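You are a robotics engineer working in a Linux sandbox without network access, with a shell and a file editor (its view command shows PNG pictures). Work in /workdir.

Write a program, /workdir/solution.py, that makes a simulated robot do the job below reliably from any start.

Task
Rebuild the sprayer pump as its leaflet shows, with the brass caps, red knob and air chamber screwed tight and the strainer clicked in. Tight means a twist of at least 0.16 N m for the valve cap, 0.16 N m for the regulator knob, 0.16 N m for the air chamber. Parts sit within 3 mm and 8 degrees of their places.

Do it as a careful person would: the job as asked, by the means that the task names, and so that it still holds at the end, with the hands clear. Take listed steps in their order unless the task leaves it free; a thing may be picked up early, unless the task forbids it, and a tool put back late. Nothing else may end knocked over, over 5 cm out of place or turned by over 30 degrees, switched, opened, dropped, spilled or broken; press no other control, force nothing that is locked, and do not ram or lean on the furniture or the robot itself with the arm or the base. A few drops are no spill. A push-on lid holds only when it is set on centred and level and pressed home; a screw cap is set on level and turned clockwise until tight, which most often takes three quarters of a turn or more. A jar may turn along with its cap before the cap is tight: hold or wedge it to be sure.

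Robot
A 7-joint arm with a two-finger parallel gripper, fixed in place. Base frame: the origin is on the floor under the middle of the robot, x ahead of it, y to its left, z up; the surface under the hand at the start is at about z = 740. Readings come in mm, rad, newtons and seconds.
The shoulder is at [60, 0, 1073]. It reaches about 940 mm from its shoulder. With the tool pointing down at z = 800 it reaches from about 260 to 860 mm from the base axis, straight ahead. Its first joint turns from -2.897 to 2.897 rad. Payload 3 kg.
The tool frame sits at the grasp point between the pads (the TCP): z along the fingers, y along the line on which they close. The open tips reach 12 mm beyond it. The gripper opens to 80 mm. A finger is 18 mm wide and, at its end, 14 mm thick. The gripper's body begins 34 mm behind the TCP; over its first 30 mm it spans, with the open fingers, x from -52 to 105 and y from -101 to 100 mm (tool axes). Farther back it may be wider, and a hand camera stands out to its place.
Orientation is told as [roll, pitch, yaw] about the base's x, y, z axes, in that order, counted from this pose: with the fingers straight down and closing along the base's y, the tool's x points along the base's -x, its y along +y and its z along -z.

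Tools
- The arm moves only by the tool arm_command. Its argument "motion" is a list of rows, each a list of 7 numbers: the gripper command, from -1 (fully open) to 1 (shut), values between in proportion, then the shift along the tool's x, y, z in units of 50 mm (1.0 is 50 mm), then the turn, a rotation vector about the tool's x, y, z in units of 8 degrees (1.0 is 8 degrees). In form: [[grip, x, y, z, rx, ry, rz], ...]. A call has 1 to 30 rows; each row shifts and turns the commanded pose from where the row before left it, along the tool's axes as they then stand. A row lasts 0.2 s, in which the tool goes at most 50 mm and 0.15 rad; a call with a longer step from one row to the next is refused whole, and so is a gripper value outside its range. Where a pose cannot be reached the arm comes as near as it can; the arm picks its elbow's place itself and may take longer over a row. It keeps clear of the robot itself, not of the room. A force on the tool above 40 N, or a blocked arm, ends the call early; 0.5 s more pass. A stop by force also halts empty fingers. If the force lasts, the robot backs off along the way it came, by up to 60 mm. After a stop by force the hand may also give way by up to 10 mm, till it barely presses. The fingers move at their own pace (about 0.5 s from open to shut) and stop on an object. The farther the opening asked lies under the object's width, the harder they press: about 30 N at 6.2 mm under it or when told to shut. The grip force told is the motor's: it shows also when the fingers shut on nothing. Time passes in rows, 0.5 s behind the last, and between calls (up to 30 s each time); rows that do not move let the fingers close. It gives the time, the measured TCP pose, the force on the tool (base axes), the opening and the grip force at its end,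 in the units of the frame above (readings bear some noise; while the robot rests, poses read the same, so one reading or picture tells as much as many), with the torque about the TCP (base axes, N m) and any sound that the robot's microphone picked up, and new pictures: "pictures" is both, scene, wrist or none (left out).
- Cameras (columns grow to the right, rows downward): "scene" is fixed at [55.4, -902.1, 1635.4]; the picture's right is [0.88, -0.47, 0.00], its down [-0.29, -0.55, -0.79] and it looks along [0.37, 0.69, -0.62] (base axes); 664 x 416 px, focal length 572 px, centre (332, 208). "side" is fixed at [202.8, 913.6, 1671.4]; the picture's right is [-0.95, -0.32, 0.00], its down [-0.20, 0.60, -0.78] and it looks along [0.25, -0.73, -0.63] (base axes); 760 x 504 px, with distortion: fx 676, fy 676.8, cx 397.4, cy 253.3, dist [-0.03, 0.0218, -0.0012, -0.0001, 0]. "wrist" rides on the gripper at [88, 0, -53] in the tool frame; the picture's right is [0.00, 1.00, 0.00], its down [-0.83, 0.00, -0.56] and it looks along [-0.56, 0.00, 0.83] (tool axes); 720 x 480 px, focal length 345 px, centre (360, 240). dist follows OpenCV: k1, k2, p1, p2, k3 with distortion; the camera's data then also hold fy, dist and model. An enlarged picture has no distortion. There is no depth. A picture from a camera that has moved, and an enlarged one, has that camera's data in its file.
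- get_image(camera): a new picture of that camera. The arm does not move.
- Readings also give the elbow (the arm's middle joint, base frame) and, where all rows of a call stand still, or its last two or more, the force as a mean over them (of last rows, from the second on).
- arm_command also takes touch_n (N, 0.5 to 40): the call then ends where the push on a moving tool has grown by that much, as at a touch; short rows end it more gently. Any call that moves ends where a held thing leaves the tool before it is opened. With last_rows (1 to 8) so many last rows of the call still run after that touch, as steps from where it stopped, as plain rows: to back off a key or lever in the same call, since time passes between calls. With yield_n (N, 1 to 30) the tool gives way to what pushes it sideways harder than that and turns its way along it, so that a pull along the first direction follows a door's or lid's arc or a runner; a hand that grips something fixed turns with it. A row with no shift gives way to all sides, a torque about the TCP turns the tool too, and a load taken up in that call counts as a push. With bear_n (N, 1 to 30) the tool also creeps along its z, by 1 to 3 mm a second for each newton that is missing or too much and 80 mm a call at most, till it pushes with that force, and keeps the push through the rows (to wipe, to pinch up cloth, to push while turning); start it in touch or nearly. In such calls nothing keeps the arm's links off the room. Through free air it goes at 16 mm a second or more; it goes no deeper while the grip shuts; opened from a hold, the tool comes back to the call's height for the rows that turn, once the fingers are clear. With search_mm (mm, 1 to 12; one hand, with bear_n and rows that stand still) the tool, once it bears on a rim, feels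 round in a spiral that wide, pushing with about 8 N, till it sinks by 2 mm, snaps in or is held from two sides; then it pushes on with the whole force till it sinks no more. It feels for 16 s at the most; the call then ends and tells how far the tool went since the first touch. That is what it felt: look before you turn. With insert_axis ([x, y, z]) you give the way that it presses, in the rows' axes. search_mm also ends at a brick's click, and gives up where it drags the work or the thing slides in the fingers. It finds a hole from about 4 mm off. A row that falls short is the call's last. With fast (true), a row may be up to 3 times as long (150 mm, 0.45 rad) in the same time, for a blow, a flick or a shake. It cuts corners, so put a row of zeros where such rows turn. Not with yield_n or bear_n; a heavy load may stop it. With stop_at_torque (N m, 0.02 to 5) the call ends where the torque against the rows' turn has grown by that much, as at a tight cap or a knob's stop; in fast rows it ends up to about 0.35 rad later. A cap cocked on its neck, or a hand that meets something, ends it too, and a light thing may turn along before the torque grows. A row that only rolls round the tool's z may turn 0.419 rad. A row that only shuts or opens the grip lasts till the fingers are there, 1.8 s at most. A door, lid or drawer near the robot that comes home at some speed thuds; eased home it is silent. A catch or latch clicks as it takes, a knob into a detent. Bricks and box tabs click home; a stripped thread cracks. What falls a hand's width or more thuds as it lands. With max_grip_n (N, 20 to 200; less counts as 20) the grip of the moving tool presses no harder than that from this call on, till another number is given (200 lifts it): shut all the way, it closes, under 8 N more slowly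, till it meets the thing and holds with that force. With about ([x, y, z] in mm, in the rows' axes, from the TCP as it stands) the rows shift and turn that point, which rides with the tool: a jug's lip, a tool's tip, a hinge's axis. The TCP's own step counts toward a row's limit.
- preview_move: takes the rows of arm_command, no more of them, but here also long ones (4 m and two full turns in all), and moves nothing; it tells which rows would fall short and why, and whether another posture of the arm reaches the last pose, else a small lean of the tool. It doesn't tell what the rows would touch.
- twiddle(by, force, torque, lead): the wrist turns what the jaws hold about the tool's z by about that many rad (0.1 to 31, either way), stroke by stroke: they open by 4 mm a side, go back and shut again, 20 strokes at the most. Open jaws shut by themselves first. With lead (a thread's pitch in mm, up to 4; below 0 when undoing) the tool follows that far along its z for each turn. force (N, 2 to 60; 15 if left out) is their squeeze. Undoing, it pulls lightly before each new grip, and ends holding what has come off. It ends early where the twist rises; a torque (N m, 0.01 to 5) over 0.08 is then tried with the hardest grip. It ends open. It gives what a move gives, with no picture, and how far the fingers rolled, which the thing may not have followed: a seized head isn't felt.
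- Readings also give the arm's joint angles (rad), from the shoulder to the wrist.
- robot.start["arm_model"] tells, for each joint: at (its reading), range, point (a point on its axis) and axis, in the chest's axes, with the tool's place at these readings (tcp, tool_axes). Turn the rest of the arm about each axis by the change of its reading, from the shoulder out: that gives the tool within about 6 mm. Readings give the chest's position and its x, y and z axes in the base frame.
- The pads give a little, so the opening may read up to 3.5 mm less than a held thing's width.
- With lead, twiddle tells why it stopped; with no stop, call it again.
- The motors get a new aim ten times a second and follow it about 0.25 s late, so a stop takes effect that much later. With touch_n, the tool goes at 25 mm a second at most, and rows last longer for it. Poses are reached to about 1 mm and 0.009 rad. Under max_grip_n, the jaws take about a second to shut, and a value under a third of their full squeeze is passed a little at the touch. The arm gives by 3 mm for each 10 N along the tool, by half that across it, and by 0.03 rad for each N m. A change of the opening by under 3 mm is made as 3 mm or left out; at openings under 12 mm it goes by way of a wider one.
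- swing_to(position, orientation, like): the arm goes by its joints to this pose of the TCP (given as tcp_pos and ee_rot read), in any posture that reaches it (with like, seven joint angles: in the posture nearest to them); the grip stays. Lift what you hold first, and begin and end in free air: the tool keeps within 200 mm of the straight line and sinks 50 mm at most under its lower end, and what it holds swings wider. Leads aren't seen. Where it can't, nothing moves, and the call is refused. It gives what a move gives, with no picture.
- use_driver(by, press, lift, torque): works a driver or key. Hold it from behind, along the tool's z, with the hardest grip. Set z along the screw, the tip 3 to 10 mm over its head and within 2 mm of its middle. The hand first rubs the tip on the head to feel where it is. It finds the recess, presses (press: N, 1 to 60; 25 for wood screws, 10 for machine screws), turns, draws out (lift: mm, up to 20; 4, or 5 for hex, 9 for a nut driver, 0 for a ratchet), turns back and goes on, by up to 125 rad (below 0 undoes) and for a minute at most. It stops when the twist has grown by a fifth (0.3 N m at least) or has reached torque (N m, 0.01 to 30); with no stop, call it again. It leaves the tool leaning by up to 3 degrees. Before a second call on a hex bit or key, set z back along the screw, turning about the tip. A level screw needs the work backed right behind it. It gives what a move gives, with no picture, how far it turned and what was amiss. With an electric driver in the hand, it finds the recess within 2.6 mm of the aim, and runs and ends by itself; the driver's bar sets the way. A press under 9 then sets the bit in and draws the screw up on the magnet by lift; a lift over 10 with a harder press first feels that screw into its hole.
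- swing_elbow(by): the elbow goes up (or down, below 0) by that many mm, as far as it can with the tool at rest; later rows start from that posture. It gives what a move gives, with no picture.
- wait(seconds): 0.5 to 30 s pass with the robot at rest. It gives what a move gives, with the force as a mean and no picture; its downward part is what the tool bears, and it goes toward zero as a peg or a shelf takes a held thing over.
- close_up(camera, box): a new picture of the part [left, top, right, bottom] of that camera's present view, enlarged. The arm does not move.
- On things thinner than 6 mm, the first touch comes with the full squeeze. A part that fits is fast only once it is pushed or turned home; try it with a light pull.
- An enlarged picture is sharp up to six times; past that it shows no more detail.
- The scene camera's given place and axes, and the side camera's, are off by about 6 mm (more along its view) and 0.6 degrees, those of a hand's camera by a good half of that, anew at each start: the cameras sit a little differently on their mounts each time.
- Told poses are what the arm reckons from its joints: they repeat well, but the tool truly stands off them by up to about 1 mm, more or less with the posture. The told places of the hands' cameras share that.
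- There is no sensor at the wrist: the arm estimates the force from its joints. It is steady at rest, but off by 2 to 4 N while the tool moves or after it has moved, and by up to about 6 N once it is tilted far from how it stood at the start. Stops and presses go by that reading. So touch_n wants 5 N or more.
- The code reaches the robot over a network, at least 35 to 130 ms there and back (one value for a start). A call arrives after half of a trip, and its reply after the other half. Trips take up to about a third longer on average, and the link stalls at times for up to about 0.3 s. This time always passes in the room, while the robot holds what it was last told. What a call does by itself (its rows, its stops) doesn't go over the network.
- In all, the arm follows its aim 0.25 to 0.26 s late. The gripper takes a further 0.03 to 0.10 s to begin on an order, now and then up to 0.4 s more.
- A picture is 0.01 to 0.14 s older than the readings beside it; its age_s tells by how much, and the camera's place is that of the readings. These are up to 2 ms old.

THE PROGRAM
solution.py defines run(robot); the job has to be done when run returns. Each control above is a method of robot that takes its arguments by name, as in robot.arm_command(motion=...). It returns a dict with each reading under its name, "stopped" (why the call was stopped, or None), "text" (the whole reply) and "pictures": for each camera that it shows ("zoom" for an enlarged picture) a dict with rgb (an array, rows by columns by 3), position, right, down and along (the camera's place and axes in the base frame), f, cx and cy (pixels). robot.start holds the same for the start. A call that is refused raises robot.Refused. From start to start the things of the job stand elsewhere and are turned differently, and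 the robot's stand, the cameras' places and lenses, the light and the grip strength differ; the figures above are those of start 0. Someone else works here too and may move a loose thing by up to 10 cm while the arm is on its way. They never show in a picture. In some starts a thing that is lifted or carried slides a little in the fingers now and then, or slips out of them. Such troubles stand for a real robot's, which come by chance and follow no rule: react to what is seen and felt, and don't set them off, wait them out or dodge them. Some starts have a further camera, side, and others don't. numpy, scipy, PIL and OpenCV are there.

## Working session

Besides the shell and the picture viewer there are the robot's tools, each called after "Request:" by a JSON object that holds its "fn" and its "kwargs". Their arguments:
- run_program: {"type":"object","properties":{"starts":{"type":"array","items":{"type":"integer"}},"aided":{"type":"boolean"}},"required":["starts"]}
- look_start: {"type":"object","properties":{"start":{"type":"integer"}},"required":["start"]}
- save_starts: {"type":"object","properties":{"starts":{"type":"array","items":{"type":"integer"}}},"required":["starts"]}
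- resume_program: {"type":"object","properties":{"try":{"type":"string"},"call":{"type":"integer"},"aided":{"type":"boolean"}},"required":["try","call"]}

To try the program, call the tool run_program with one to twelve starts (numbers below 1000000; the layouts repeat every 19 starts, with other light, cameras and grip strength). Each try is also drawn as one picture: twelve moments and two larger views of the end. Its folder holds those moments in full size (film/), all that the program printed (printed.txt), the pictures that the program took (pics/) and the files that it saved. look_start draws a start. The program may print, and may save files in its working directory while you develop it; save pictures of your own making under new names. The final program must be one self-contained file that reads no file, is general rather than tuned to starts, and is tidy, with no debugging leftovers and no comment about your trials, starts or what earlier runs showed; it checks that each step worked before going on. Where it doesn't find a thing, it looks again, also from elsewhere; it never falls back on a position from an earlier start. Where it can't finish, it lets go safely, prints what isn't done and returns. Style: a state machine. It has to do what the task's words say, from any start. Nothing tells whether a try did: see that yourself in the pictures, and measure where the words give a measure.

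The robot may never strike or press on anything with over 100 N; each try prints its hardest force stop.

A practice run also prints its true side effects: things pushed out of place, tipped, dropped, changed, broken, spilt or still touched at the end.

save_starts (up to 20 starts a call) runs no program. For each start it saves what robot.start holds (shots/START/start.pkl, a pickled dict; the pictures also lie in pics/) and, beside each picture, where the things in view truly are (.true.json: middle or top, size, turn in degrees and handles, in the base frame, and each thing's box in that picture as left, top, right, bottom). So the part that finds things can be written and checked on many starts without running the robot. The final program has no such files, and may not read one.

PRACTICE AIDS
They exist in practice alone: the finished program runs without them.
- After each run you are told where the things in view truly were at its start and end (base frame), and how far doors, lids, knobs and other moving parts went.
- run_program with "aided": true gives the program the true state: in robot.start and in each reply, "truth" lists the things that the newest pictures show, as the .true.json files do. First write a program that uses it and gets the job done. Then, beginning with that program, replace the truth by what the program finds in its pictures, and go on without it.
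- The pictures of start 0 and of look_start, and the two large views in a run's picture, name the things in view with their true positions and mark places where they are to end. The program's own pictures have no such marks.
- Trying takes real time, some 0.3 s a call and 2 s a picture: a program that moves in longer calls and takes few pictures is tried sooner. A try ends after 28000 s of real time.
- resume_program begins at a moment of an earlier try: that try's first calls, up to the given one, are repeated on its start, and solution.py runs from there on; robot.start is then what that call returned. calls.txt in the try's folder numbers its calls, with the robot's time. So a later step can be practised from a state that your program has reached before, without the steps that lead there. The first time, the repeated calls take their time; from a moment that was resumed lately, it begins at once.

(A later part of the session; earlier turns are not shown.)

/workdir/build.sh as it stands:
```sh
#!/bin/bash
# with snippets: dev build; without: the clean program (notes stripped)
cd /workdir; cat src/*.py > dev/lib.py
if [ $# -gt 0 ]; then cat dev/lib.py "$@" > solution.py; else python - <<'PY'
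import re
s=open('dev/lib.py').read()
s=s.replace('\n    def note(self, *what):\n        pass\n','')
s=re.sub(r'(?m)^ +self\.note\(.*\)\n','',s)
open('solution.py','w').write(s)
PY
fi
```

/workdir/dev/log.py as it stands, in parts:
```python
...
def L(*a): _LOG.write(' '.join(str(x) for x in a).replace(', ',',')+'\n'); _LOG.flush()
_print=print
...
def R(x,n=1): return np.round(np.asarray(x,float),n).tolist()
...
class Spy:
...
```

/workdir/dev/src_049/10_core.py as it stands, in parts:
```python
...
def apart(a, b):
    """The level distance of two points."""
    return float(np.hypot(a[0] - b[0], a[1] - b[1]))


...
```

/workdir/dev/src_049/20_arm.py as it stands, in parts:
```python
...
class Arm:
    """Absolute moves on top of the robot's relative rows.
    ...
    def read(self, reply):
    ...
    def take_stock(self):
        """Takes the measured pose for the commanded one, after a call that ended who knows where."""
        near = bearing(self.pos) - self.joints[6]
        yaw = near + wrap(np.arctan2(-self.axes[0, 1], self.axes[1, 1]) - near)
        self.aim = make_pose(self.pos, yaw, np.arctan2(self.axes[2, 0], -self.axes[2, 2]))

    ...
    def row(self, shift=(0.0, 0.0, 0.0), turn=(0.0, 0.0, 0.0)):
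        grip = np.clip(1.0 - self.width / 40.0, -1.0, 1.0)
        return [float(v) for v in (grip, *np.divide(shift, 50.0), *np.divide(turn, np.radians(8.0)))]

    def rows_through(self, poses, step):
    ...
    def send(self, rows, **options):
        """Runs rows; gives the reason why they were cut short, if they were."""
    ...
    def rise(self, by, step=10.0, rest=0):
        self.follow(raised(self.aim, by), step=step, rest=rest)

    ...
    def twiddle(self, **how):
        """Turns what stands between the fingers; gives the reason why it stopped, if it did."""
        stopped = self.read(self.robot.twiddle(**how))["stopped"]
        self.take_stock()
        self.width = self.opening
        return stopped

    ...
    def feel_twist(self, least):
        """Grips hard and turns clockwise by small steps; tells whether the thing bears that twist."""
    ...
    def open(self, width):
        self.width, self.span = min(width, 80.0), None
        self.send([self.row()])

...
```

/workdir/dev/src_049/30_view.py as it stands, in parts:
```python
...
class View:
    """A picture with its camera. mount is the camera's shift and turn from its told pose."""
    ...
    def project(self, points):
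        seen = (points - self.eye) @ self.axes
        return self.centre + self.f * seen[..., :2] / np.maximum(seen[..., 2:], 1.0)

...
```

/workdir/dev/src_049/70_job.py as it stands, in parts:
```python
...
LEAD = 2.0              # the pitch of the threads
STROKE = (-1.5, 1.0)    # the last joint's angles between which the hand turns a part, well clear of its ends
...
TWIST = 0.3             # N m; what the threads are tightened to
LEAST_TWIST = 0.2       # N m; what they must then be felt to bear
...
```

View /workdir/runs/049_start112/film.png

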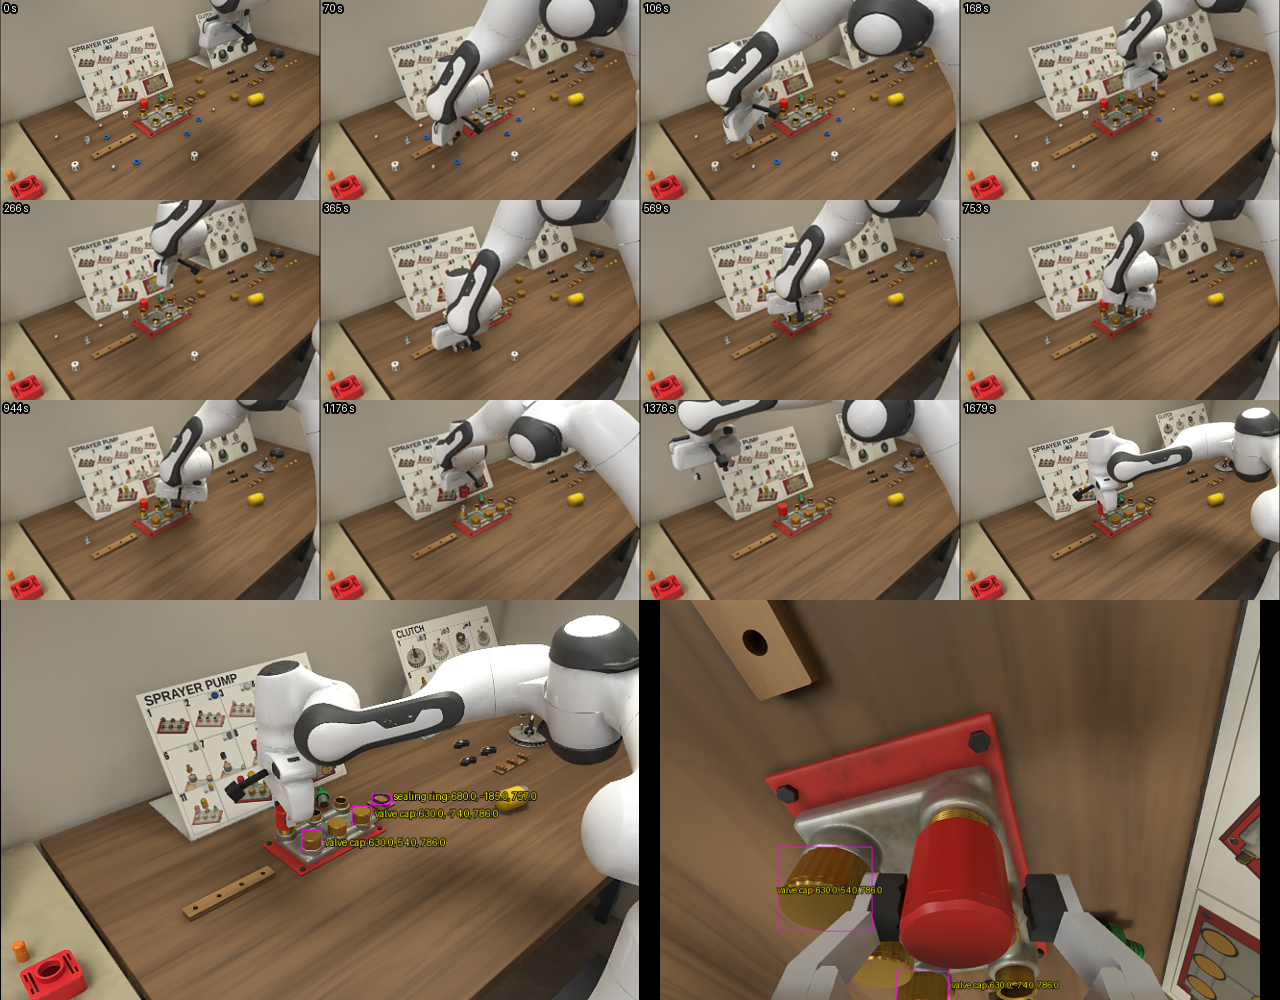

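```bash
cd /workdir && awk '$2>1170 && $2<1345' runs/049_start112/calls.txt | awk '{printf "%s:%s:%s ", $1,$2,substr($4,1,5)}'; echo; echo; tail -60 runs/049_start112/calls.txt | awk '{printf "%s:%s:%s ", $1,$2,substr($4,1,5)}'; echo; cat dev/res.py | head -40; cat dev/log.py
```

```text
660:1170.4:arm_c 661:1171.3:arm_c 662:1172.3:arm_c 663:1173.5:arm_c 664:1174.4:arm_c 665:1175.8:arm_c 666:1177.9:arm_c 667:1179.1:arm_c 668:1180.0:arm_c 669:1181.0:arm_c 670:1182.0:arm_c 671:1183.0:arm_c 672:1183.9:arm_c 673:1188.9:arm_c 674:1189.8:arm_c 675:1190.6:arm_c 676:1197.2:twidd 677:1198.1:arm_c 678:1200.7:arm_c 679:1208.2:twidd 680:1209.1:arm_c 681:1211.5:arm_c 682:1219.1:twidd 683:1220.0:arm_c 684:1222.4:arm_c 685:1229.9:twidd 686:1230.8:arm_c 687:1233.2:arm_c 688:1240.7:twidd 689:1241.6:arm_c 690:1244.0:arm_c 691:1251.4:twidd 692:1252.4:arm_c 693:1254.8:arm_c 694:1262.2:twidd 695:1263.0:arm_c 696:1265.4:arm_c 697:1272.8:twidd 698:1273.8:arm_c 699:1276.2:arm_c 700:1283.9:twidd 701:1284.8:arm_c 702:1287.2:arm_c 703:1294.7:twidd 704:1295.6:arm_c 705:1298.0:arm_c 706:1305.5:twidd 707:1306.4:arm_c 708:1308.8:arm_c 709:1323.1:twidd 710:1324.4:arm_c 711:1325.6:arm_c 712:1326.6:arm_c 713:1327.8:arm_c 714:1329.7:arm_c 715:1330.7:arm_c 716:1332.5:arm_c 717:1333.5:arm_c 718:1334.8:arm_c 719:1336.2:arm_c 720:1337.0:swing 721:1338.4:arm_c 722:1344.2:arm_c 

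772:1439.8:arm_c 773:1439.9:get_i 774:1443.7:arm_c 775:1443.8:get_i 776:1447.6:arm_c 777:1447.6:get_i 778:1451.3:arm_c 779:1452.4:arm_c 780:1452.5:get_i 781:1455.3:arm_c 782:1455.3:get_i 783:1458.3:arm_c 784:1458.4:get_i 785:1461.4:arm_c 786:1461.4:get_i 787:1464.7:arm_c 788:1464.8:get_i 789:1467.9:arm_c 790:1468.0:get_i 791:1471.6:arm_c 792:1471.6:get_i 793:1474.7:arm_c 794:1474.7:get_i 795:1475.9:arm_c 796:1479.7:arm_c 797:1479.8:get_i 798:1483.5:arm_c 799:1483.6:get_i 800:1487.5:arm_c 801:1487.6:get_i 802:1488.5:arm_c 803:1489.3:arm_c 804:1490.6:swing 805:1493.8:arm_c 806:1495.0:arm_c 807:1497.2:arm_c 808:1502.0:arm_c 809:1503.0:arm_c 810:1503.9:arm_c 811:1504.7:swing 812:1506.5:arm_c 813:1507.7:arm_c 814:1509.4:arm_c 815:1510.4:arm_c 816:1583.0:twidd 817:1662.7:twidd 818:1664.3:arm_c 819:1665.3:arm_c 820:1666.3:arm_c 821:1667.5:arm_c 822:1668.7:arm_c 823:1669.9:arm_c 824:1671.1:arm_c 825:1672.3:arm_c 826:1673.5:arm_c 827:1674.8:arm_c 828:1676.0:arm_c 829:1677.2:arm_c 830:1678.2:arm_c 831:1679.1:arm_c 
# resume snippet: rebuilds robot.start, finds the pump, then CHECKs the port where a seat is wedged
def run(robot):
    import glob
    rep=robot.wait(seconds=0.5)
    st=pickle.load(open('/workdir/shots/0/start.pkl','rb'))
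    robot.arm_command(motion=[[-0.5,0,0,-0.5,0,0,0]]*6)
    rep=robot.arm_command(motion=[[-1,0,0,0,0,0,0]]*2,pictures='both')
    spy=Spy(robot); spy.start={**st,**robot.start,**rep}
    job=_JOB[0]=Job(spy); job.setbacks=3
    def choose():
        if getattr(job,'once',0): return State.LEAVE
        job.once=1
        job.hover((-10.0,0.0,290.0),0.0,0.3); job.picture()
        T=[t for t in spy.truth if t['name']=='valve seat' and t['centre'][2]>772]
        L('wedged',T)
        port=min(PORTS,key=lambda p:apart(job.bench.pump.rim(p),T[0]['centre']))
        job.todo=[(SEAT,port)]; job.part=job.fitted_part(); return State.CHECK
    job.choose=choose; job.survey=lambda: State.CHOOSE
    try: job.run()
    except Exception: L(traceback.format_exc()); _print(traceback.format_exc()[-400:])
    L('END',len(job.todo))
    pickle.dump(dict(rec=_REC,pump=job.bench and (job.bench.pump.origin,job.bench.pump.heading)),open('rec.pkl','wb'))

# ---- dev hooks
import pickle, traceback, zlib
_LOG=open('log.txt','w'); _TR=open('trace.txt','w'); _REC=[]; _SEARCH=[]
def L(*a): _LOG.write(' '.join(str(x) for x in a).replace(', ',',')+'\n'); _LOG.flush()
_print=print
def print(*a):
    if 'not done' not in str(a[0]): L('!!',_JOB[0].robot.n,*a); _print(str(a[0])[:110])
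def PK(p,e='.png'): return {**p,'rgb':cv2.imencode(e,np.asarray(p['rgb'],np.uint8))[1]}
def R(x,n=1): return np.round(np.asarray(x,float),n).tolist()
KNOWN=('text','pictures','truth','stopped','joint angles','joints allow a turn about the tool\'s z of','elbow','chest position','chest axes','time_s','tcp_pos','ee_rot','wrist_force','ft_torque','opening','gripper_force','mean force','stops so far','strokes')
class Spy:
    def __init__(s,r): s.r=r; s.start=r.start; s.Refused=r.Refused; s.n=0; s.truth=[]
    def __getattr__(s,name):
        def call(**k):
            rep=getattr(s.r,name)(**k); s.n+=1
            if rep.get('pictures'): s.truth=rep.get('truth') or []
            if 'tcp_pos' in rep:
                _TR.write(f"{s.n} {rep['time_s']} {name} {[a for a in k if a!='motion']} {rep['tcp_pos']} {rep['ee_rot']} o{rep['opening']} g{rep['gripper_force']} F{rep['wrist_force']} T{rep['ft_torque']} j{R(rep['joint angles'],2)}\n".replace(', ',',')); _TR.flush()
                ex={a:b for a,b in rep.items() if a not in KNOWN and not a.startswith('stopped in')}
                st=rep.get('stopped'); st=None if st and 'as much as was asked' in st else st
                if st or ex: L(f'  #{s.n} {name}',str(st)[:110],str(ex)[:260])
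            return rep
        return call
def _near(job,kind,c):
    T=[t for t in job.robot.truth if t['name']==kind.name]
    t=min(T,key=lambda t:np.linalg.norm(np.array(t['centre'])-c)) if T else None
    return t if t and np.linalg.norm(np.array(t['centre'])-c)<40 else None
def _keep(self,what,p,v,t=None,**more):
    arm=self.arm; _REC.append(dict(what=what,n=self.robot.n,kind=p.kind.name,pic=PK(v.picture,'.jpg'),mount=self.mount,cast=self.cast,pos=arm.pos,axes=arm.axes,opening=arm.opening,centre=p.centre,axis=p.axis,truth=t,**more))
def _note(self,what,sight=None):
    arm=self.arm; s=f'{what} z{arm.pos[2]:.1f} o{arm.opening} F{R(arm.force,0)}'
    if what=='pre':
        p=self.part; q,ag=fit_resting(p,[sight]); t=_near(self,q.kind,q.centre)
        s=f'pre {self.grasp.purpose.name} at{R(p.centre,0)} m{p.match:.2f} y{self.grasp.pose[3]-bearing(arm.pos):.1f} p{self.grasp.pose[4]:.1f} fit{R((q.centre-p.centre)[:2])} {ag:.2f} sh{sight.shown_share(p):.2f} co{sight.colour_share(p):.2f} truth{t and R(np.array(t["centre"])-p.centre)}'
        _keep(self,what,p,sight.view,t)
    if what=='exam':
        p=self.part; t=_near(self,p.kind,p.centre); _keep(self,what,p,sight.view,t)
        if p.upright and not (t and t['tilt']>20): return
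        s=f'exam axis{R(p.axis)} m{p.match:.2f} truth{t and (R(np.array(t["centre"])-p.centre),t["tilt"])}'
    if what in ('over','down'):
        p=self.carried(); S=self.sight_of(p,8.0); t=_near(self,p.kind,p.centre)
        q,ag=fit_outline(p,[S],arm.axes.T[[0,2]],spread=1.0)
        s=f'{what} o{arm.opening} fit{R(((q.centre-p.centre)@arm.axes)[[0,2]])} {ag:.2f} sh{S.shown_share(p):.2f} co{S.colour_share(p):.2f} truth{t and (R((np.array(t["centre"])-p.centre)@arm.axes),t["tilt"])}'
        _keep(self,what,p,S.view,t)
    if what.startswith('check'):
        p=self.fitted_part(); t=_near(self,p.kind,p.centre); s=f'{what} truth{t and (R(np.array(t["centre"])-p.centre),t["tilt"])}'
        _keep(self,'check',p,sight,t)
    if what=='search':
        views,cloud=sight; pump=self.bench.pump; m=None if cloud is None else cloud.mean(0)
        T=[(R(pump.local(np.array(t['centre'])),0),t['tilt']) for t in self.robot.truth if t['name']==self.part.kind.name and apart(t['centre'],pump.origin)<230 and not any(np.linalg.norm(t['centre']-f.centre)<3 for f in self.bench.fitted)]
        s=f'search {None if m is None else (len(cloud),R(pump.local(m),0))} truth{T}'.replace('.0','')
        _SEARCH.append(dict(n=self.robot.n,kind=self.part.kind.name,pics=[PK(v.picture) for v in views],mount=self.mount,cast=self.cast,fitted=[(p.kind.name,p.centre) for p in self.bench.fitted],loose=[(p.kind.name,p.centre,p.axis) for p in self.bench.loose],truth=T))
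    if what=='ringfit': s=f'ringfit {R(self.bench.pump.local(self.part.centre))} tilt {np.degrees(np.arccos(self.part.axis[2])):.0f}'
    if what=='plan':
        g=self.grasp; s='plan '+(f'at{R(self.bench.pump.local(g.pose[:3]),0)} y{wrap(g.pose[3]-self.bench.pump.heading):.1f} p{g.pose[4]:.1f} w{g.span:.0f} o{g.opening}' if g else 'NONE')
    if what.startswith('tight'): s+=f' twist {arm.reply["ft_torque"][2]:.2f}'
    L(f'{arm.reply["time_s"]:.0f}s #{self.robot.n}',(self.part.kind.name.split()[-1] if self.part else ''),s)
Job.note=_note
_JOB=[None]
def setup(job): pass
def run(robot):
    job=_JOB[0]=Job(Spy(robot)); job.seed=zlib.crc32(np.asarray(robot.start['pictures']['wrist']['rgb']).tobytes()); setup(job)
    try: job.run()
    except Exception: L(traceback.format_exc()); _print(traceback.format_exc()[-400:])
    L('END',len(job.todo))
    pickle.dump(_SEARCH[:14],open('search.pkl','wb'))
    pickle.dump(dict(rec=_REC,before=[PK(v.picture) for _,v in job.first_looks],pump=job.bench and (job.bench.pump.origin,job.bench.pump.heading),leaflet=job.bench and (job.bench.leaflet.foot,job.bench.leaflet.turn)),open('rec.pkl','wb'))
```

```bash
cd /workdir && cat > dev/res2.py <<'EOF'
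# resume snippet: repeats the last stroke on the knob with a trace
def run(robot):
    rep=robot.start
    spy=Spy(robot)
    arm=Arm(spy)
    _print('start',rep['tcp_pos'],rep['ee_rot'],R(rep['joint angles'],2),rep['elbow'],rep['opening'],rep['wrist_force'])
    try:
        st=arm.twiddle(by=float(max(STROKE[1] - arm.joints[6], 0.3)), force=20.0, torque=TWIST, lead=LEAD)
        _print(arm.reply['text'][:900])
        tight=arm.feel_twist(LEAST_TWIST)
        arm.open(37.2+9.0)
        arm.rise(35.0)
    except Exception as e: _print(e, arm.reply['text'][:900])
EOF
./build.sh dev/log.py dev/res2.py
```

```text
(no output)
```

Request:
{"fn": "resume_program", "kwargs": {"try": "049_start112", "call": 708}}

```text
start 112: the program ran to its end; ended at 1328 s after 5 calls; force stops 1, the hardest at 54 N; side effects: pump knob is still touched; picture: runs/050_start112/film.png
truly, at the start (base frame, mm): valve seat middle [536.0, 213.0, 744.0], turned 10.0 degrees; valve ball middle [779.0, 206.0, 748.0], turned 66.0 degrees; valve seat middle [565.0, -114.0, 744.0], turned -72.0 degrees; valve ball middle [563.0, 284.0, 748.0], turned 114.0 degrees; valve seat middle [709.0, 223.0, 744.0], turned -167.0 degrees; valve ball middle [569.0, -208.0, 748.0], turned 158.0 degrees; valve seat middle [532.0, -14.0, 744.0], turned 84.0 degrees; valve ball middle [826.0, 362.0, 748.0], turned 98.0 degrees; valve cage middle [642.0, 375.0, 751.0], turned 38.0 degrees; valve cage middle [776.0, 92.0, 751.0], turned -4.0 degrees; valve cage middle [428.0, 55.0, 751.0], turned -47.0 degrees; regulator plunger middle [755.0, -155.0, 754.0], turned -29.0 degrees; regulator spring middle [733.0, 287.0, 751.0], turned 95.0 degrees; sealing ring middle [680.0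, -185.0, 757.0], turned -90.0 degrees; valve cap middle [785.0, -354.0, 751.0], turned -75.0 degrees; valve cap middle [572.0, -353.0, 751.0], turned -93.0 degrees
truly, at the end (base frame, mm): valve seat middle [630.0, -10.0, 766.0], turned -4.0 degrees; valve ball middle [630.0, -74.0, 776.0], turned 61.0 degrees; valve seat middle [698.0, 62.0, 766.0], turned -74.0 degrees; valve ball middle [630.0, -10.0, 776.0], turned 110.0 degrees; valve seat middle [630.0, 54.0, 766.0], turned -168.0 degrees; valve ball middle [630.0, 54.0, 776.0], turned 155.0 degrees; valve seat middle [630.0, -74.0, 766.0], turned 88.0 degrees; valve ball middle [698.0, 62.0, 776.0], turned 115.0 degrees; valve cage middle [629.0, 54.0, 782.0], turned 31.0 degrees; valve cage middle [630.0, -10.0, 782.0], turned -12.0 degrees; valve cage middle [630.0, -74.0, 782.0], turned -53.0 degrees; regulator plunger middle [698.0, 61.0, 798.0], turned -22.0 degrees; regulator spring middle [697.0, 60.0, 805.0], turned 88.0 degrees; sealing ring middle [680.0, -185.0, 757.0], turned -90.0 degrees; valve cap middle [630.0, -74.0, 786.0], turned -74.0 degrees; valve cap middle [630.0, 54.0, 786.0], turned -91.0 degrees
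start [698.3, 61.7, 811.5] [0.0, 0.002, 1.509] [-0.18, 0.67, 0.29, 1.84, -0.29, 0.67, -1.23] [319.1, -22.0, 1271.0] 45.9 [-0.8, 1.7, -0.5]
time_s: 1323.1
tcp_pos: [697.9, 62.1, 811.0]
ee_rot: [0.0, 0.002, -0.145]
wrist_force: [-1.0, -0.1, 0.3]
mean force: [-0.86, 0.14, -0.3]
ft_torque: [0.03, -0.28, 0.1]
opening: 57.1
gripper_force: 0.0
joint angles: [0.124, 0.648, -0.028, 1.85, 0.028, 0.648, 0.223]
elbow: [314.9, 29.0, 1274.9]
chest position: [-0.0, 0.0, 1072.8]
chest axes: [[1.0, 0.0, 0.0], [0.0, 1.0, 0.0], [0.0, 0.0, 1.0]]
fingers rolled: 1.484
strokes: 3
stopped: the twist at the wrist rose to the torque asked for
stopped in row 4: the force on the tool passed its limit at 54 N (the readings are from after the stop); the commanded pose is now the measured one time_s: 1327.8
tcp_pos: [698.4, 66.8, 811.2]
ee_rot: [0.005, 0.0, -0.146]
wrist_force: [6.1, 0.0, -3.6]
ft_torque: [0.03, -0.19, 0.05]
opening: 46.2
gripper_force: 0.0
joint angles: [0.126, 0.648, -0.023, 1.848, 0.033, 0.646, 0.227]
elbow: [314.9, 30.0, 1274.8]
joints allow a turn about the tool's z of: [2.269, -4.363]
chest position: [0.3, 0.1, 1072.8]
chest axes: [[1.0, 0.0, -0.0003], [0.0, 1.0, -0.0001], [0.0003, 0.0001, 1.0]]
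stops so far: 1, the hardest at 54 N
stopped in row 4: the force on the tool passed its limit at 54 N (the readings are from after the stop); the commanded pose is now the measured one
```

```bash
cd /workdir && cat runs/050_start112/trace.txt | cut -c1-250; grep -h -A5 "twiddle" runs/040_start77/trace.txt | grep -B1 -A4 "o5[0-9]\.\|o4[89]" | cut -c1-170 | head -40
```

```text
1 1323.1 twiddle ['by','force','torque','lead'] [697.9,62.1,811.0] [0.0,0.002,-0.145] o57.1 g0.0 F[-1.0,-0.1,0.3] T[0.03,-0.28,0.1] j[0.12,0.65,-0.03,1.85,0.03,0.65,0.22]
2 1324.4 arm_command [] [697.9,62.1,811.0] [0.0,0.002,-0.145] o37.0 g24.8 F[-1.0,0.0,0.2] T[0.03,-0.28,0.08] j[0.12,0.65,-0.03,1.85,0.03,0.65,0.22]
3 1325.6 arm_command [] [697.9,62.1,811.0] [0.0,0.002,-0.147] o37.0 g24.7 F[-0.8,-0.3,0.4] T[0.03,-0.26,0.29] j[0.12,0.65,-0.03,1.85,0.03,0.65,0.22]
4 1326.6 arm_command [] [698.3,66.3,811.0] [-0.002,0.0,-0.147] o45.4 g0.0 F[2.5,4.8,-1.2] T[0.11,-0.01,0.24] j[0.13,0.65,-0.03,1.85,0.03,0.65,0.23]
5 1327.8 arm_command [] [698.4,66.8,811.2] [0.005,0.0,-0.146] o46.2 g0.0 F[6.1,0.0,-3.6] T[0.03,-0.19,0.05] j[0.13,0.65,-0.02,1.85,0.03,0.65,0.23]
691 928.2 twiddle ['by','force','torque','lead'] [629.9,-47.1,798.3] [0.0,0.0,-1.103] o55.4 g0.1 F[1.1,-0.6,-0.3] T[0.17,0.26,0.1] j[0.14,0.54,-0.21,2.12,0.22,0.5,0.87]
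692 929.1 arm_command [] [629.9,-47.1,798.3] [0.0,-0.002,-1.103] o45.4 g0.0 F[1.2,-0.5,-0.2] T[0.19,0.27,0.08] j[0.14,0.54,-0.21,2.12,0.22,0.5,0.87]
693 931.5 arm_command [] [630.6,-46.2,798.5] [-0.002,0.002,1.263] o45.4 g0.0 F[-0.7,-1.7,0.4] T[0.2,-0.05,-0.09] j[-0.34,0.54,0.24,2.12,-0.26,0.51,-1.16]
694 938.9 twiddle ['by','force','torque','lead'] [630.0,-46.9,797.9] [-0.002,0.0,-0.903] o55.1 g0.0 F[0.7,-2.3,-1.2] T[0.19,0.18,0.09] j[0.1,0.54,-0.18,2.12,0.18,0.5,0.69
695 940.1 arm_command [] [630.1,-46.9,797.9] [-0.002,0.0,-0.903] o46.1 g0.1 F[0.7,-2.3,-1.2] T[0.17,0.18,0.08] j[0.1,0.54,-0.18,2.12,0.18,0.5,0.7]
696 942.4 arm_command [] [630.1,-47.1,797.9] [-0.002,-0.004,1.297] o46.1 g0.1 F[0.3,-0.4,0.9] T[0.17,0.19,-0.06] j[-0.35,0.55,0.25,2.12,-0.26,0.5,-1.2]
697 949.9 twiddle ['by','force','torque','lead'] [630.0,-46.8,797.6] [0.0,0.0,-0.908] o55.8 g0.0 F[-2.5,-1.7,0.4] T[-0.05,-0.3,-0.12] j[0.11,0.54,-0.18,2.12,0.19,0.5,0.7]
698 950.6 arm_command [] [630.0,-46.8,797.6] [0.0,0.0,-0.908] o45.7 g0.0 F[-2.4,-1.7,0.5] T[-0.05,-0.3,-0.13] j[0.11,0.54,-0.18,2.12,0.19,0.5,0.7]
699 952.9 arm_command [] [630.1,-47.5,797.8] [0.003,0.0,1.295] o45.7 g0.0 F[-1.5,-1.5,1.9] T[0.08,-0.04,-0.05] j[-0.35,0.55,0.25,2.11,-0.26,0.51,-1.2]
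700 960.4 twiddle ['by','force','torque','lead'] [629.7,-46.7,797.6] [0.001,-0.002,-0.909] o56.9 g0.0 F[-0.3,-2.2,1.4] T[0.34,0.17,0.06] j[0.11,0.54,-0.18,2.12,0.19,0.49,
701 961.3 arm_command [] [629.7,-46.7,797.6] [0.001,-0.002,-0.909] o45.7 g0.1 F[-0.3,-2.3,1.3] T[0.32,0.17,0.07] j[0.11,0.54,-0.18,2.12,0.19,0.49,0.7]
702 963.8 arm_command [] [630.1,-46.1,797.6] [-0.003,0.0,1.29] o45.7 g0.1 F[-1.7,-3.0,0.9] T[0.3,-0.01,-0.03] j[-0.34,0.55,0.24,2.12,-0.26,0.5,-1.19]
703 971.3 twiddle ['by','force','torque','lead'] [630.2,-47.3,797.4] [0.002,-0.003,-0.904] o55.4 g0.1 F[-1.3,-1.1,2.1] T[0.09,0.02,-0.01] j[0.11,0.54,-0.18,2.12,0.19,0.49
704 972.2 arm_command [] [630.2,-47.3,797.4] [0.002,-0.003,-0.904] o46.4 g0.0 F[-1.3,-1.1,2.1] T[0.08,0.01,0.01] j[0.11,0.54,-0.18,2.12,0.19,0.49,0.69]
705 974.5 arm_command [] [630.4,-47.2,797.3] [-0.005,0.0,1.286] o46.4 g0.0 F[-1.0,-2.3,0.1] T[0.05,-0.04,0.07] j[-0.34,0.55,0.24,2.12,-0.26,0.5,-1.19]
706 982.2 twiddle ['by','force','torque','lead'] [629.9,-46.9,796.9] [0.0,-0.003,-0.902] o55.4 g0.0 F[-0.2,-1.7,2.6] T[0.2,0.05,-0.03] j[0.11,0.54,-0.18,2.12,0.19,0.49,0.
707 983.1 arm_command [] [629.9,-46.9,796.9] [0.0,-0.003,-0.902] o46.4 g0.0 F[-0.2,-1.7,2.6] T[0.19,0.05,-0.03] j[0.11,0.54,-0.18,2.12,0.19,0.49,0.69]
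708 985.5 arm_command [] [630.0,-47.9,796.8] [-0.002,-0.007,1.29] o46.4 g0.0 F[-0.5,-1.9,0.3] T[0.12,0.03,0.01] j[-0.35,0.55,0.25,2.12,-0.26,0.5,-1.2]
709 993.5 twiddle ['by','force','torque','lead'] [629.4,-46.1,796.2] [0.0,-0.002,-0.911] o55.1 g0.1 F[0.2,-0.7,1.2] T[0.08,0.02,-0.1] j[0.11,0.54,-0.18,2.12,0.19,0.49,0.7
710 994.4 arm_command [] [629.4,-46.1,796.2] [0.0,-0.002,-0.911] o46.1 g0.1 F[0.2,-0.7,1.2] T[0.06,0.02,-0.12] j[0.11,0.54,-0.18,2.12,0.19,0.49,0.7]
711 996.8 arm_command [] [629.5,-46.1,796.3] [-0.002,-0.005,1.29] o46.1 g0.0 F[-1.4,-1.1,0.1] T[0.15,-0.02,0.02] j[-0.35,0.55,0.25,2.12,-0.26,0.5,-1.2]
712 1004.2 twiddle ['by','force','torque','lead'] [630.3,-47.3,796.3] [0.0,-0.004,-0.916] o55.4 g0.0 F[1.4,0.1,1.2] T[0.03,0.34,-0.11] j[0.11,0.54,-0.18,2.12,0.2,0.49,0.7
713 1005.2 arm_command [] [630.3,-47.4,796.3] [0.0,-0.004,-0.916] o45.7 g0.0 F[1.3,0.2,1.2] T[0.03,0.32,-0.1] j[0.11,0.54,-0.18,2.12,0.2,0.49,0.7]
714 1007.5 arm_command [] [630.6,-47.9,796.2] [-0.004,0.002,1.29] o45.7 g0.0 F[1.0,-0.7,-0.9] T[0.08,0.12,0.0] j[-0.34,0.55,0.24,2.12,-0.26,0.5,-1.19]
715 1015.2 twiddle ['by','force','torque','lead'] [629.6,-46.2,795.5] [0.002,0.0,-0.903] o55.8 g0.1 F[0.2,-2.3,-0.3] T[0.27,0.18,0.03] j[0.11,0.54,-0.18,2.12,0.2,0.49,0.6
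716 1016.0 arm_command [] [629.6,-46.2,795.5] [0.002,0.0,-0.903] o45.7 g0.1 F[0.2,-2.4,-0.3] T[0.28,0.19,0.03] j[0.11,0.54,-0.18,2.12,0.2,0.49,0.68]
717 1018.3 arm_command [] [629.9,-46.0,795.9] [-0.004,0.0,1.281] o45.7 g0.1 F[-0.7,-1.2,0.4] T[0.14,0.0,-0.06] j[-0.34,0.55,0.24,2.12,-0.26,0.5,-1.18]
718 1030.9 twiddle ['by','force','torque','lead'] [630.0,-46.3,795.9] [0.0,-0.003,0.927] o56.5 g0.1 F[-0.2,-3.1,0.8] T[0.3,0.06,-0.06] j[-0.27,0.54,0.18,2.12,-0.18,0.49,-
719 1032.3 arm_command [] [629.9,-46.3,795.9] [0.0,-0.004,0.928] o36.0 g35.7 F[-0.3,-3.2,0.7] T[0.32,0.04,-0.05] j[-0.27,0.54,0.18,2.12,-0.18,0.49,-0.88]
720 1033.4 arm_command [] [629.9,-46.3,795.9] [0.0,-0.004,0.927] o36.0 g35.9 F[-0.3,-3.4,0.8] T[0.32,0.04,0.21] j[-0.27,0.54,0.18,2.12,-0.18,0.49,-0.88]
721 1034.3 arm_command [] [629.9,-46.3,795.9] [0.0,-0.004,0.918] o46.1 g0.0 F[-0.1,-3.0,1.2] T[0.28,0.1,-0.07] j[-0.27,0.54,0.18,2.12,-0.18,0.49,-0.88]
722 1035.5 arm_command [] [629.9,-47.1,824.6] [0.0,-0.004,0.918] o46.1 g0.1 F[-0.4,-0.2,0.3] T[0.03,0.07,0.03] j[-0.28,0.48,0.19,2.13,-0.16,0.55,-0.89]
--
--
784 1128.7 twiddle ['by','force','torque','lead'] [630.7,-109.0,798.4] [0.002,0.002,-1.601] o55.4 g0.0 F[0.8,-3.3,-1.1] T[0.41,0.12,-0.01] j[0.44,0.67,-0.62,2.05,0.67,0.6
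785 1129.7 arm_command [] [630.6,-109.0,798.4] [0.002,0.002,-1.601] o45.4 g0.2 F[0.8,-3.3,-1.0] T[0.42,0.1,-0.01] j[0.44,0.67,-0.62,2.05,0.67,0.62,0.97]
786 1132.2 arm_command [] [630.3,-109.5,798.1] [0.002,0.002,0.869] o45.4 g0.0 F[-0.3,-1.4,1.6] T[0.13,0.2,-0.09] j[-0.02,0.55,-0.16,2.09,0.18,0.52,-1.18]
787 1139.7 twiddle ['by','force','torque','lead'] [631.0,-112.2,797.7] [0.002,0.0,-1.309] o55.1 g0.0 F[0.9,-3.9,0.4] T[0.41,0.11,0.0] j[0.27,0.61,-0.45,2.07,0.48,0.56,0.7
788 1140.4 arm_command [] [631.0,-112.2,797.7] [0.002,0.0,-1.309] o46.1 g0.0 F[1.0,-3.9,0.4] T[0.4,0.13,0.02] j[0.27,0.61,-0.45,2.07,0.48,0.56,0.79]
789 1142.8 arm_command [] [630.5,-112.2,797.6] [0.003,0.0,0.979] o46.1 g0.1 F[0.2,0.5,1.3] T[-0.16,0.09,-0.02] j[-0.2,0.55,0.0,2.09,0.0,0.51,-1.18]
```

```bash
cd /workdir && cat > dev/res2.py <<'EOF'
# resume snippet: repeats the last stroke on the knob with a trace
def run(robot):
    rep=robot.start
    spy=Spy(robot)
    arm=Arm(spy)
    def pic(name):
        p=robot.close_up(camera='wrist',box=[200,200,520,460])['pictures']['zoom']; cv2.imwrite(name+'.png',np.asarray(p['rgb'],np.uint8)[...,::-1])
    try:
        st=arm.twiddle(by=float(max(STROKE[1] - arm.joints[6], 0.3)), force=20.0, torque=TWIST, lead=LEAD)
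        tight=arm.feel_twist(LEAST_TWIST)
        pic('a_shut')
        arm.open(37.2+9.0)
        pic('b_open')
        arm.read(spy.wait(seconds=1.0))
        _print(arm.reply['text'][:500])
        for cam in ('scene','side'):
            try:
                v=View(robot.get_image(camera=cam)['pictures'][cam]); u=v.project(arm.pos[None])[0]
                p=robot.close_up(camera=cam,box=[int(u[0]-55),int(u[1]-40),int(u[0]+55),int(u[1]+40)])['pictures']['zoom']; cv2.imwrite('c_'+cam+'.png',np.asarray(p['rgb'],np.uint8)[...,::-1])
            except Exception as e: _print(cam,e)
        for w in (50,54,58,62,66,70):
            arm.open(w)
        pic('d_wide')
    except Exception as e: _print(e, arm.reply['text'][:900])
EOF
./build.sh dev/log.py dev/res2.py
```

```text
(no output)
```

Request:
{"fn": "resume_program", "kwargs": {"try": "049_start112", "call": 708}}

```text
start 112: the program ran to its end; ended at 1337 s after 18 calls; force stops 0; side effects: pump knob is still touched; picture: runs/051_start112/film.png
truly, at the start (base frame, mm): valve seat middle [536.0, 213.0, 744.0], turned 10.0 degrees; valve ball middle [779.0, 206.0, 748.0], turned 66.0 degrees; valve seat middle [565.0, -114.0, 744.0], turned -72.0 degrees; valve ball middle [563.0, 284.0, 748.0], turned 114.0 degrees; valve seat middle [709.0, 223.0, 744.0], turned -167.0 degrees; valve ball middle [569.0, -208.0, 748.0], turned 158.0 degrees; valve seat middle [532.0, -14.0, 744.0], turned 84.0 degrees; valve ball middle [826.0, 362.0, 748.0], turned 98.0 degrees; valve cage middle [642.0, 375.0, 751.0], turned 38.0 degrees; valve cage middle [776.0, 92.0, 751.0], turned -4.0 degrees; valve cage middle [428.0, 55.0, 751.0], turned -47.0 degrees; regulator plunger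 middle [755.0, -155.0, 754.0], turned -29.0 degrees; regulator spring middle [733.0, 287.0, 751.0], turned 95.0 degrees; sealing ring middle [680.0, -185.0, 757.0], turned -90.0 degrees; valve cap middle [785.0, -354.0, 751.0], turned -75.0 degrees; valve cap middle [572.0, -353.0, 751.0], turned -93.0 degrees
truly, at the end (base frame, mm): sealing ring middle [680.0, -185.0, 757.0], turned -90.0 degrees; valve cap middle [630.0, -74.0, 786.0], turned -74.0 degrees; valve cap middle [630.0, 54.0, 786.0], turned -91.0 degrees; valve cap middle [630.0, -10.0, 786.0], turned 170.0 degrees; regulator knob middle [698.0, 62.0, 802.0], turned 2.0 degrees; air chamber middle [490.0, -392.0, 762.0], turned 88.0 degrees; inlet strainer middle [772.0, -94.0, 756.0], turned 148.0 degrees; sprayer pump leaflet middle [924.0, -10.0, 873.0], turned -90.0 degrees; long head nut middle [545.0, 489.0, 748.0], turned -90.0 degrees
time_s: 1328.3
tcp_pos: [698.4, 66.3, 811.1]
ee_rot: [-0.002, 0.0, -0.147]
wrist_force: [1.8, 5.7, -1.8]
mean force: [1.87, 5.66, -1.87]
ft_torque: [0.1, -0.2, 0.2]
opening: 45.4
gripper_force: 0.1
joint angles: [0.131, 0.649, -0.028, 1.847, 0.026, 0.648, 0.234]
elbow: [315.1, 30.9, 1275.0]
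chest position: [0.1, 0.2, 1072.8]
chest axes: [[1.0, 0.0, -0.0001], [0.0, 1.0, -0.0002], [0.0001, 0.0002, 1.0]]
```

```bash
cd /workdir && cat runs/051_start112/trace.txt | cut -c1-130; cd runs/051_start112; ls; python -c "
import cv2,numpy as np,glob
ims=[cv2.resize(cv2.imread(f),(560,420)) for f in sorted(glob.glob('[a-d]_*.png'))]
while len(ims)%3: ims.append(np.zeros_like(ims[0]))
cv2.imwrite('/workdir/dev/m.png',np.vstack([np.hstack(ims[i:i+3]) for i in range(0,len(ims),3)]))"
```

```text
1 1323.1 twiddle ['by','force','torque','lead'] [697.9,62.1,811.0] [0.0,0.002,-0.145] o57.1 g0.0 F[-1.0,-0.1,0.3] T[0.03,-0.28,0.1
2 1324.4 arm_command [] [697.9,62.1,811.0] [0.0,0.002,-0.145] o37.0 g24.8 F[-1.0,0.0,0.2] T[0.03,-0.28,0.08] j[0.12,0.65,-0.03,1.8
3 1325.6 arm_command [] [697.9,62.1,811.0] [0.0,0.002,-0.147] o37.0 g24.7 F[-0.8,-0.3,0.4] T[0.03,-0.26,0.29] j[0.12,0.65,-0.03,1.
4 1326.7 arm_command [] [698.4,66.3,811.1] [-0.002,0.0,-0.147] o45.4 g0.1 F[1.9,5.8,-1.8] T[0.08,-0.19,0.21] j[0.13,0.65,-0.03,1.8
5 1328.3 wait ['seconds'] [698.4,66.3,811.1] [-0.002,0.0,-0.147] o45.4 g0.1 F[1.8,5.7,-1.8] T[0.1,-0.2,0.2] j[0.13,0.65,-0.03,1.85
6 1330.4 arm_command [] [698.6,68.0,811.1] [-0.005,0.0,-0.147] o48.7 g0.1 F[2.7,3.2,-2.2] T[0.08,-0.2,-0.06] j[0.14,0.65,-0.03,1.8
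7 1331.6 arm_command [] [699.0,70.1,811.1] [-0.007,0.0,-0.145] o53.2 g0.1 F[1.7,3.8,-1.8] T[0.16,-0.2,-0.02] j[0.14,0.65,-0.03,1.8
8 1333.2 arm_command [] [699.3,72.1,810.8] [-0.009,0.0,-0.145] o57.1 g0.1 F[0.8,2.4,-1.5] T[0.14,-0.16,0.02] j[0.14,0.65,-0.03,1.8
9 1334.2 arm_command [] [699.5,73.8,810.8] [-0.009,-0.002,-0.143] o60.8 g0.0 F[2.0,6.1,-1.1] T[0.05,-0.24,-0.04] j[0.15,0.65,-0.03
10 1336.0 arm_command [] [700.0,76.1,810.8] [-0.009,-0.002,-0.143] o65.2 g0.1 F[-0.5,2.2,-1.5] T[0.17,-0.29,0.11] j[0.15,0.66,-0.0
11 1336.9 arm_command [] [699.7,77.7,810.8] [-0.009,-0.004,-0.142] o68.9 g0.1 F[1.4,6.1,-1.3] T[0.06,-0.14,0.13] j[0.15,0.66,-0.03
a_shut.png
b_open.png
c_scene.png
c_side.png
calls.txt
d_wide.png
film
film.png
log.txt
pics
printed.txt
solution.py
trace.txt
```

View /workdir/dev/m.png

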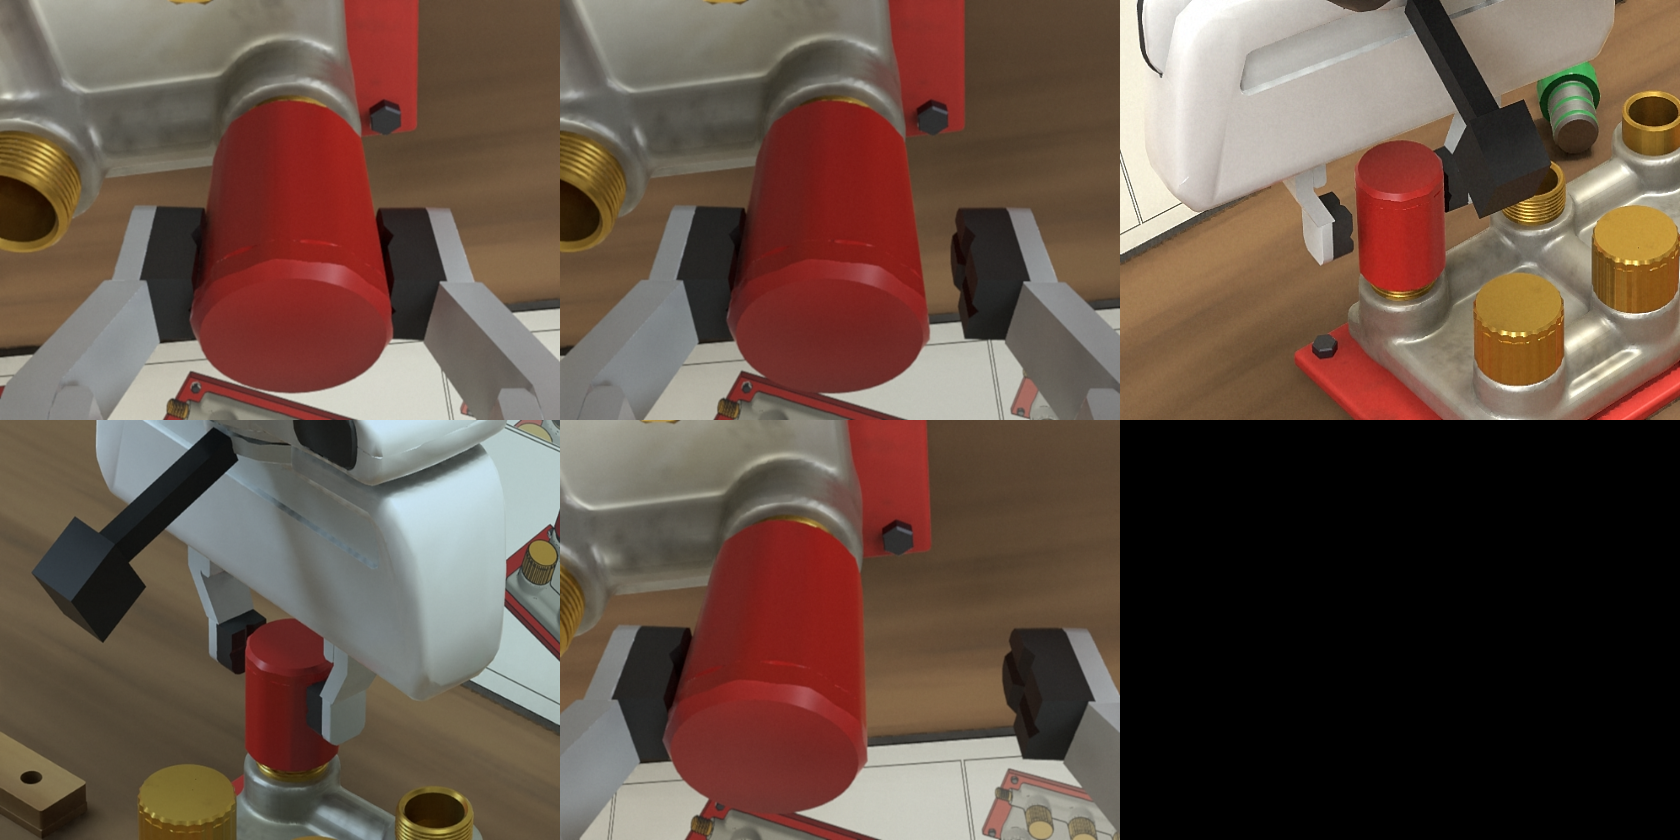

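```bash
cd /workdir && cat > dev/res2.py <<'EOF'
# resume snippet: repeats the last stroke on the knob with a trace
def run(robot):
    spy=Spy(robot)
    arm=Arm(spy)
    def free(tag):
        home=arm.aim.copy(); p=arm.pos.copy(); o=arm.opening
        arm.open(46.2)
        d=apart(p,arm.pos); s=f'{tag} o{o} shift {d:.1f}'
        for touch in (12.0,22.0,32.0):
            if apart(p,arm.pos)<2.0: break
            arm.take_stock()
            st=arm.send(arm.rows_through([home],1.5)+[arm.row()],touch_n=touch)
            s+=f' | pull {touch} {bool(st)} off {apart(p,arm.pos):.1f} F{R(arm.force,0)} o{arm.opening}'
            arm.take_stock()
        L(s)
        return apart(p,arm.pos)<2.0
    try:
        st=arm.twiddle(by=float(max(STROKE[1] - arm.joints[6], 0.3)), force=20.0, torque=TWIST, lead=LEAD)
        tight=arm.feel_twist(LEAST_TWIST)
        ok=free('orig')
        for i in range(3):
            if not ok: break
            arm.open(57.0); arm.feel_twist(LEAST_TWIST); ok=free('again')
    except Exception as e: _print(e, arm.reply['text'][:900])
EOF
./build.sh dev/log.py dev/res2.py
```

```text
(no output)
```

Request:
{"fn": "resume_program", "kwargs": {"try": "049_start112", "call": 708}}

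```text
start 112: the program ran to its end; ended at 1331 s after 7 calls; force stops 0; side effects: pump knob is still touched; picture: runs/052_start112/film.png
truly, at the start (base frame, mm): valve seat middle [536.0, 213.0, 744.0], turned 10.0 degrees; valve ball middle [779.0, 206.0, 748.0], turned 66.0 degrees; valve seat middle [565.0, -114.0, 744.0], turned -72.0 degrees; valve ball middle [563.0, 284.0, 748.0], turned 114.0 degrees; valve seat middle [709.0, 223.0, 744.0], turned -167.0 degrees; valve ball middle [569.0, -208.0, 748.0], turned 158.0 degrees; valve seat middle [532.0, -14.0, 744.0], turned 84.0 degrees; valve ball middle [826.0, 362.0, 748.0], turned 98.0 degrees; valve cage middle [642.0, 375.0, 751.0], turned 38.0 degrees; valve cage middle [776.0, 92.0, 751.0], turned -4.0 degrees; valve cage middle [428.0, 55.0, 751.0], turned -47.0 degrees; regulator plunger middle [755.0, -155.0, 754.0], turned -29.0 degrees; regulator spring middle [733.0, 287.0, 751.0], turned 95.0 degrees; sealing ring middle [680.0, -185.0, 757.0], turned -90.0 degrees; valve cap middle [785.0, -354.0, 751.0], turned -75.0 degrees; valve cap middle [572.0, -353.0, 751.0], turned -93.0 degrees
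truly, at the end (base frame, mm): sealing ring middle [680.0, -185.0, 757.0], turned -90.0 degrees; valve cap middle [630.0, -74.0, 786.0], turned -74.0 degrees; valve cap middle [630.0, 54.0, 786.0], turned -91.0 degrees; valve cap middle [630.0, -10.0, 786.0], turned 170.0 degrees; regulator knob middle [698.0, 62.0, 802.0], turned 2.0 degrees; air chamber middle [490.0, -392.0, 762.0], turned 88.0 degrees; inlet strainer middle [772.0, -94.0, 756.0], turned 148.0 degrees; sprayer pump leaflet middle [924.0, -10.0, 873.0], turned -90.0 degrees
```

```bash
cd /workdir && cat runs/052_start112/log.txt | cut -c1-250; cut -c1-130 runs/052_start112/trace.txt
```

```text
  #1 twiddle the twist at the wrist rose to the torque asked for {'fingers rolled': 1.484}
orig o37.0 shift 4.2 | pull 12.0 False off 3.5 F[6.0,12.0,-2.0] o44.0 | pull 22.0 False off 3.0 F[6.0,16.0,-2.0] o43.1 | pull 32.0 False off 2.4 F[4.0,22.0,-0.0] o42.0
1 1323.1 twiddle ['by','force','torque','lead'] [697.9,62.1,811.0] [0.0,0.002,-0.145] o57.1 g0.0 F[-1.0,-0.1,0.3] T[0.03,-0.28,0.1
2 1324.4 arm_command [] [697.9,62.1,811.0] [0.0,0.002,-0.145] o37.0 g24.8 F[-1.0,0.0,0.2] T[0.03,-0.28,0.08] j[0.12,0.65,-0.03,1.8
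3 1325.6 arm_command [] [697.9,62.1,811.0] [0.0,0.002,-0.147] o37.0 g24.7 F[-0.8,-0.3,0.4] T[0.03,-0.26,0.29] j[0.12,0.65,-0.03,1.
4 1326.6 arm_command [] [698.3,66.3,811.0] [-0.002,0.0,-0.147] o45.4 g0.0 F[2.5,4.8,-1.2] T[0.11,-0.01,0.24] j[0.13,0.65,-0.03,1.8
5 1328.0 arm_command ['touch_n'] [698.2,65.6,811.3] [0.0,0.0,-0.147] o44.0 g0.0 F[6.0,11.7,-2.3] T[0.08,0.07,0.13] j[0.13,0.65,-0.
6 1329.3 arm_command ['touch_n'] [698.1,65.1,811.3] [0.0,0.0,-0.145] o43.1 g0.1 F[5.5,16.5,-2.4] T[0.05,0.04,0.1] j[0.13,0.65,-0.0
7 1330.7 arm_command ['touch_n'] [698.1,64.5,811.1] [0.0,-0.002,-0.145] o42.0 g0.0 F[4.0,21.7,-0.3] T[-0.01,0.03,0.07] j[0.13,0.65
```

```bash
cd /workdir && cat > dev/res2.py <<'EOF'
# resume snippet: repeats the last stroke on the knob with a trace
def run(robot):
    spy=Spy(robot)
    arm=Arm(spy)
    def free(tag):
        home=arm.aim.copy(); p=arm.pos.copy(); o=arm.opening
        arm.open(46.2)
        d=apart(p,arm.pos); s=f'{tag} o{o} shift {d:.1f}'
        x=arm.axes[:,0]
        for name,off in (('x+',(*6*x,0,0)),('x-',(*-6*x,0,0)),('down',(0,0,-6,0,0)),('roll',(0,0,0,-0.2,0))):
            if apart(p,arm.pos)<1.5 and arm.opening>44.5: break
            arm.take_stock()
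            st=arm.send(arm.rows_through([home+np.array(off)],1.5)+[arm.row()],touch_n=25.0,**({'stop_at_torque':0.5} if name=='roll' else {}))
            s+=f' | {name} {bool(st)} F{R(arm.force,0)}'
            arm.take_stock()
            st=arm.send(arm.rows_through([home],1.5)+[arm.row()]*2)
            s+=f' off {apart(p,arm.pos):.1f} o{arm.opening}'
            arm.take_stock()
        L(s)
        return apart(p,arm.pos)<1.5 and arm.opening>44.5
    try:
        st=arm.twiddle(by=float(max(STROKE[1] - arm.joints[6], 0.3)), force=20.0, torque=TWIST, lead=LEAD)
        tight=arm.feel_twist(LEAST_TWIST)
        ok=free('orig')
        for i in range(14):
            if not ok: break
            arm.open(57.0); arm.feel_twist(LEAST_TWIST); ok=free(f'again {arm.aim[3]:.3f}')
    except Exception as e: _print(e, arm.reply['text'][:900])
EOF
./build.sh dev/log.py dev/res2.py
```

```text
(no output)
```

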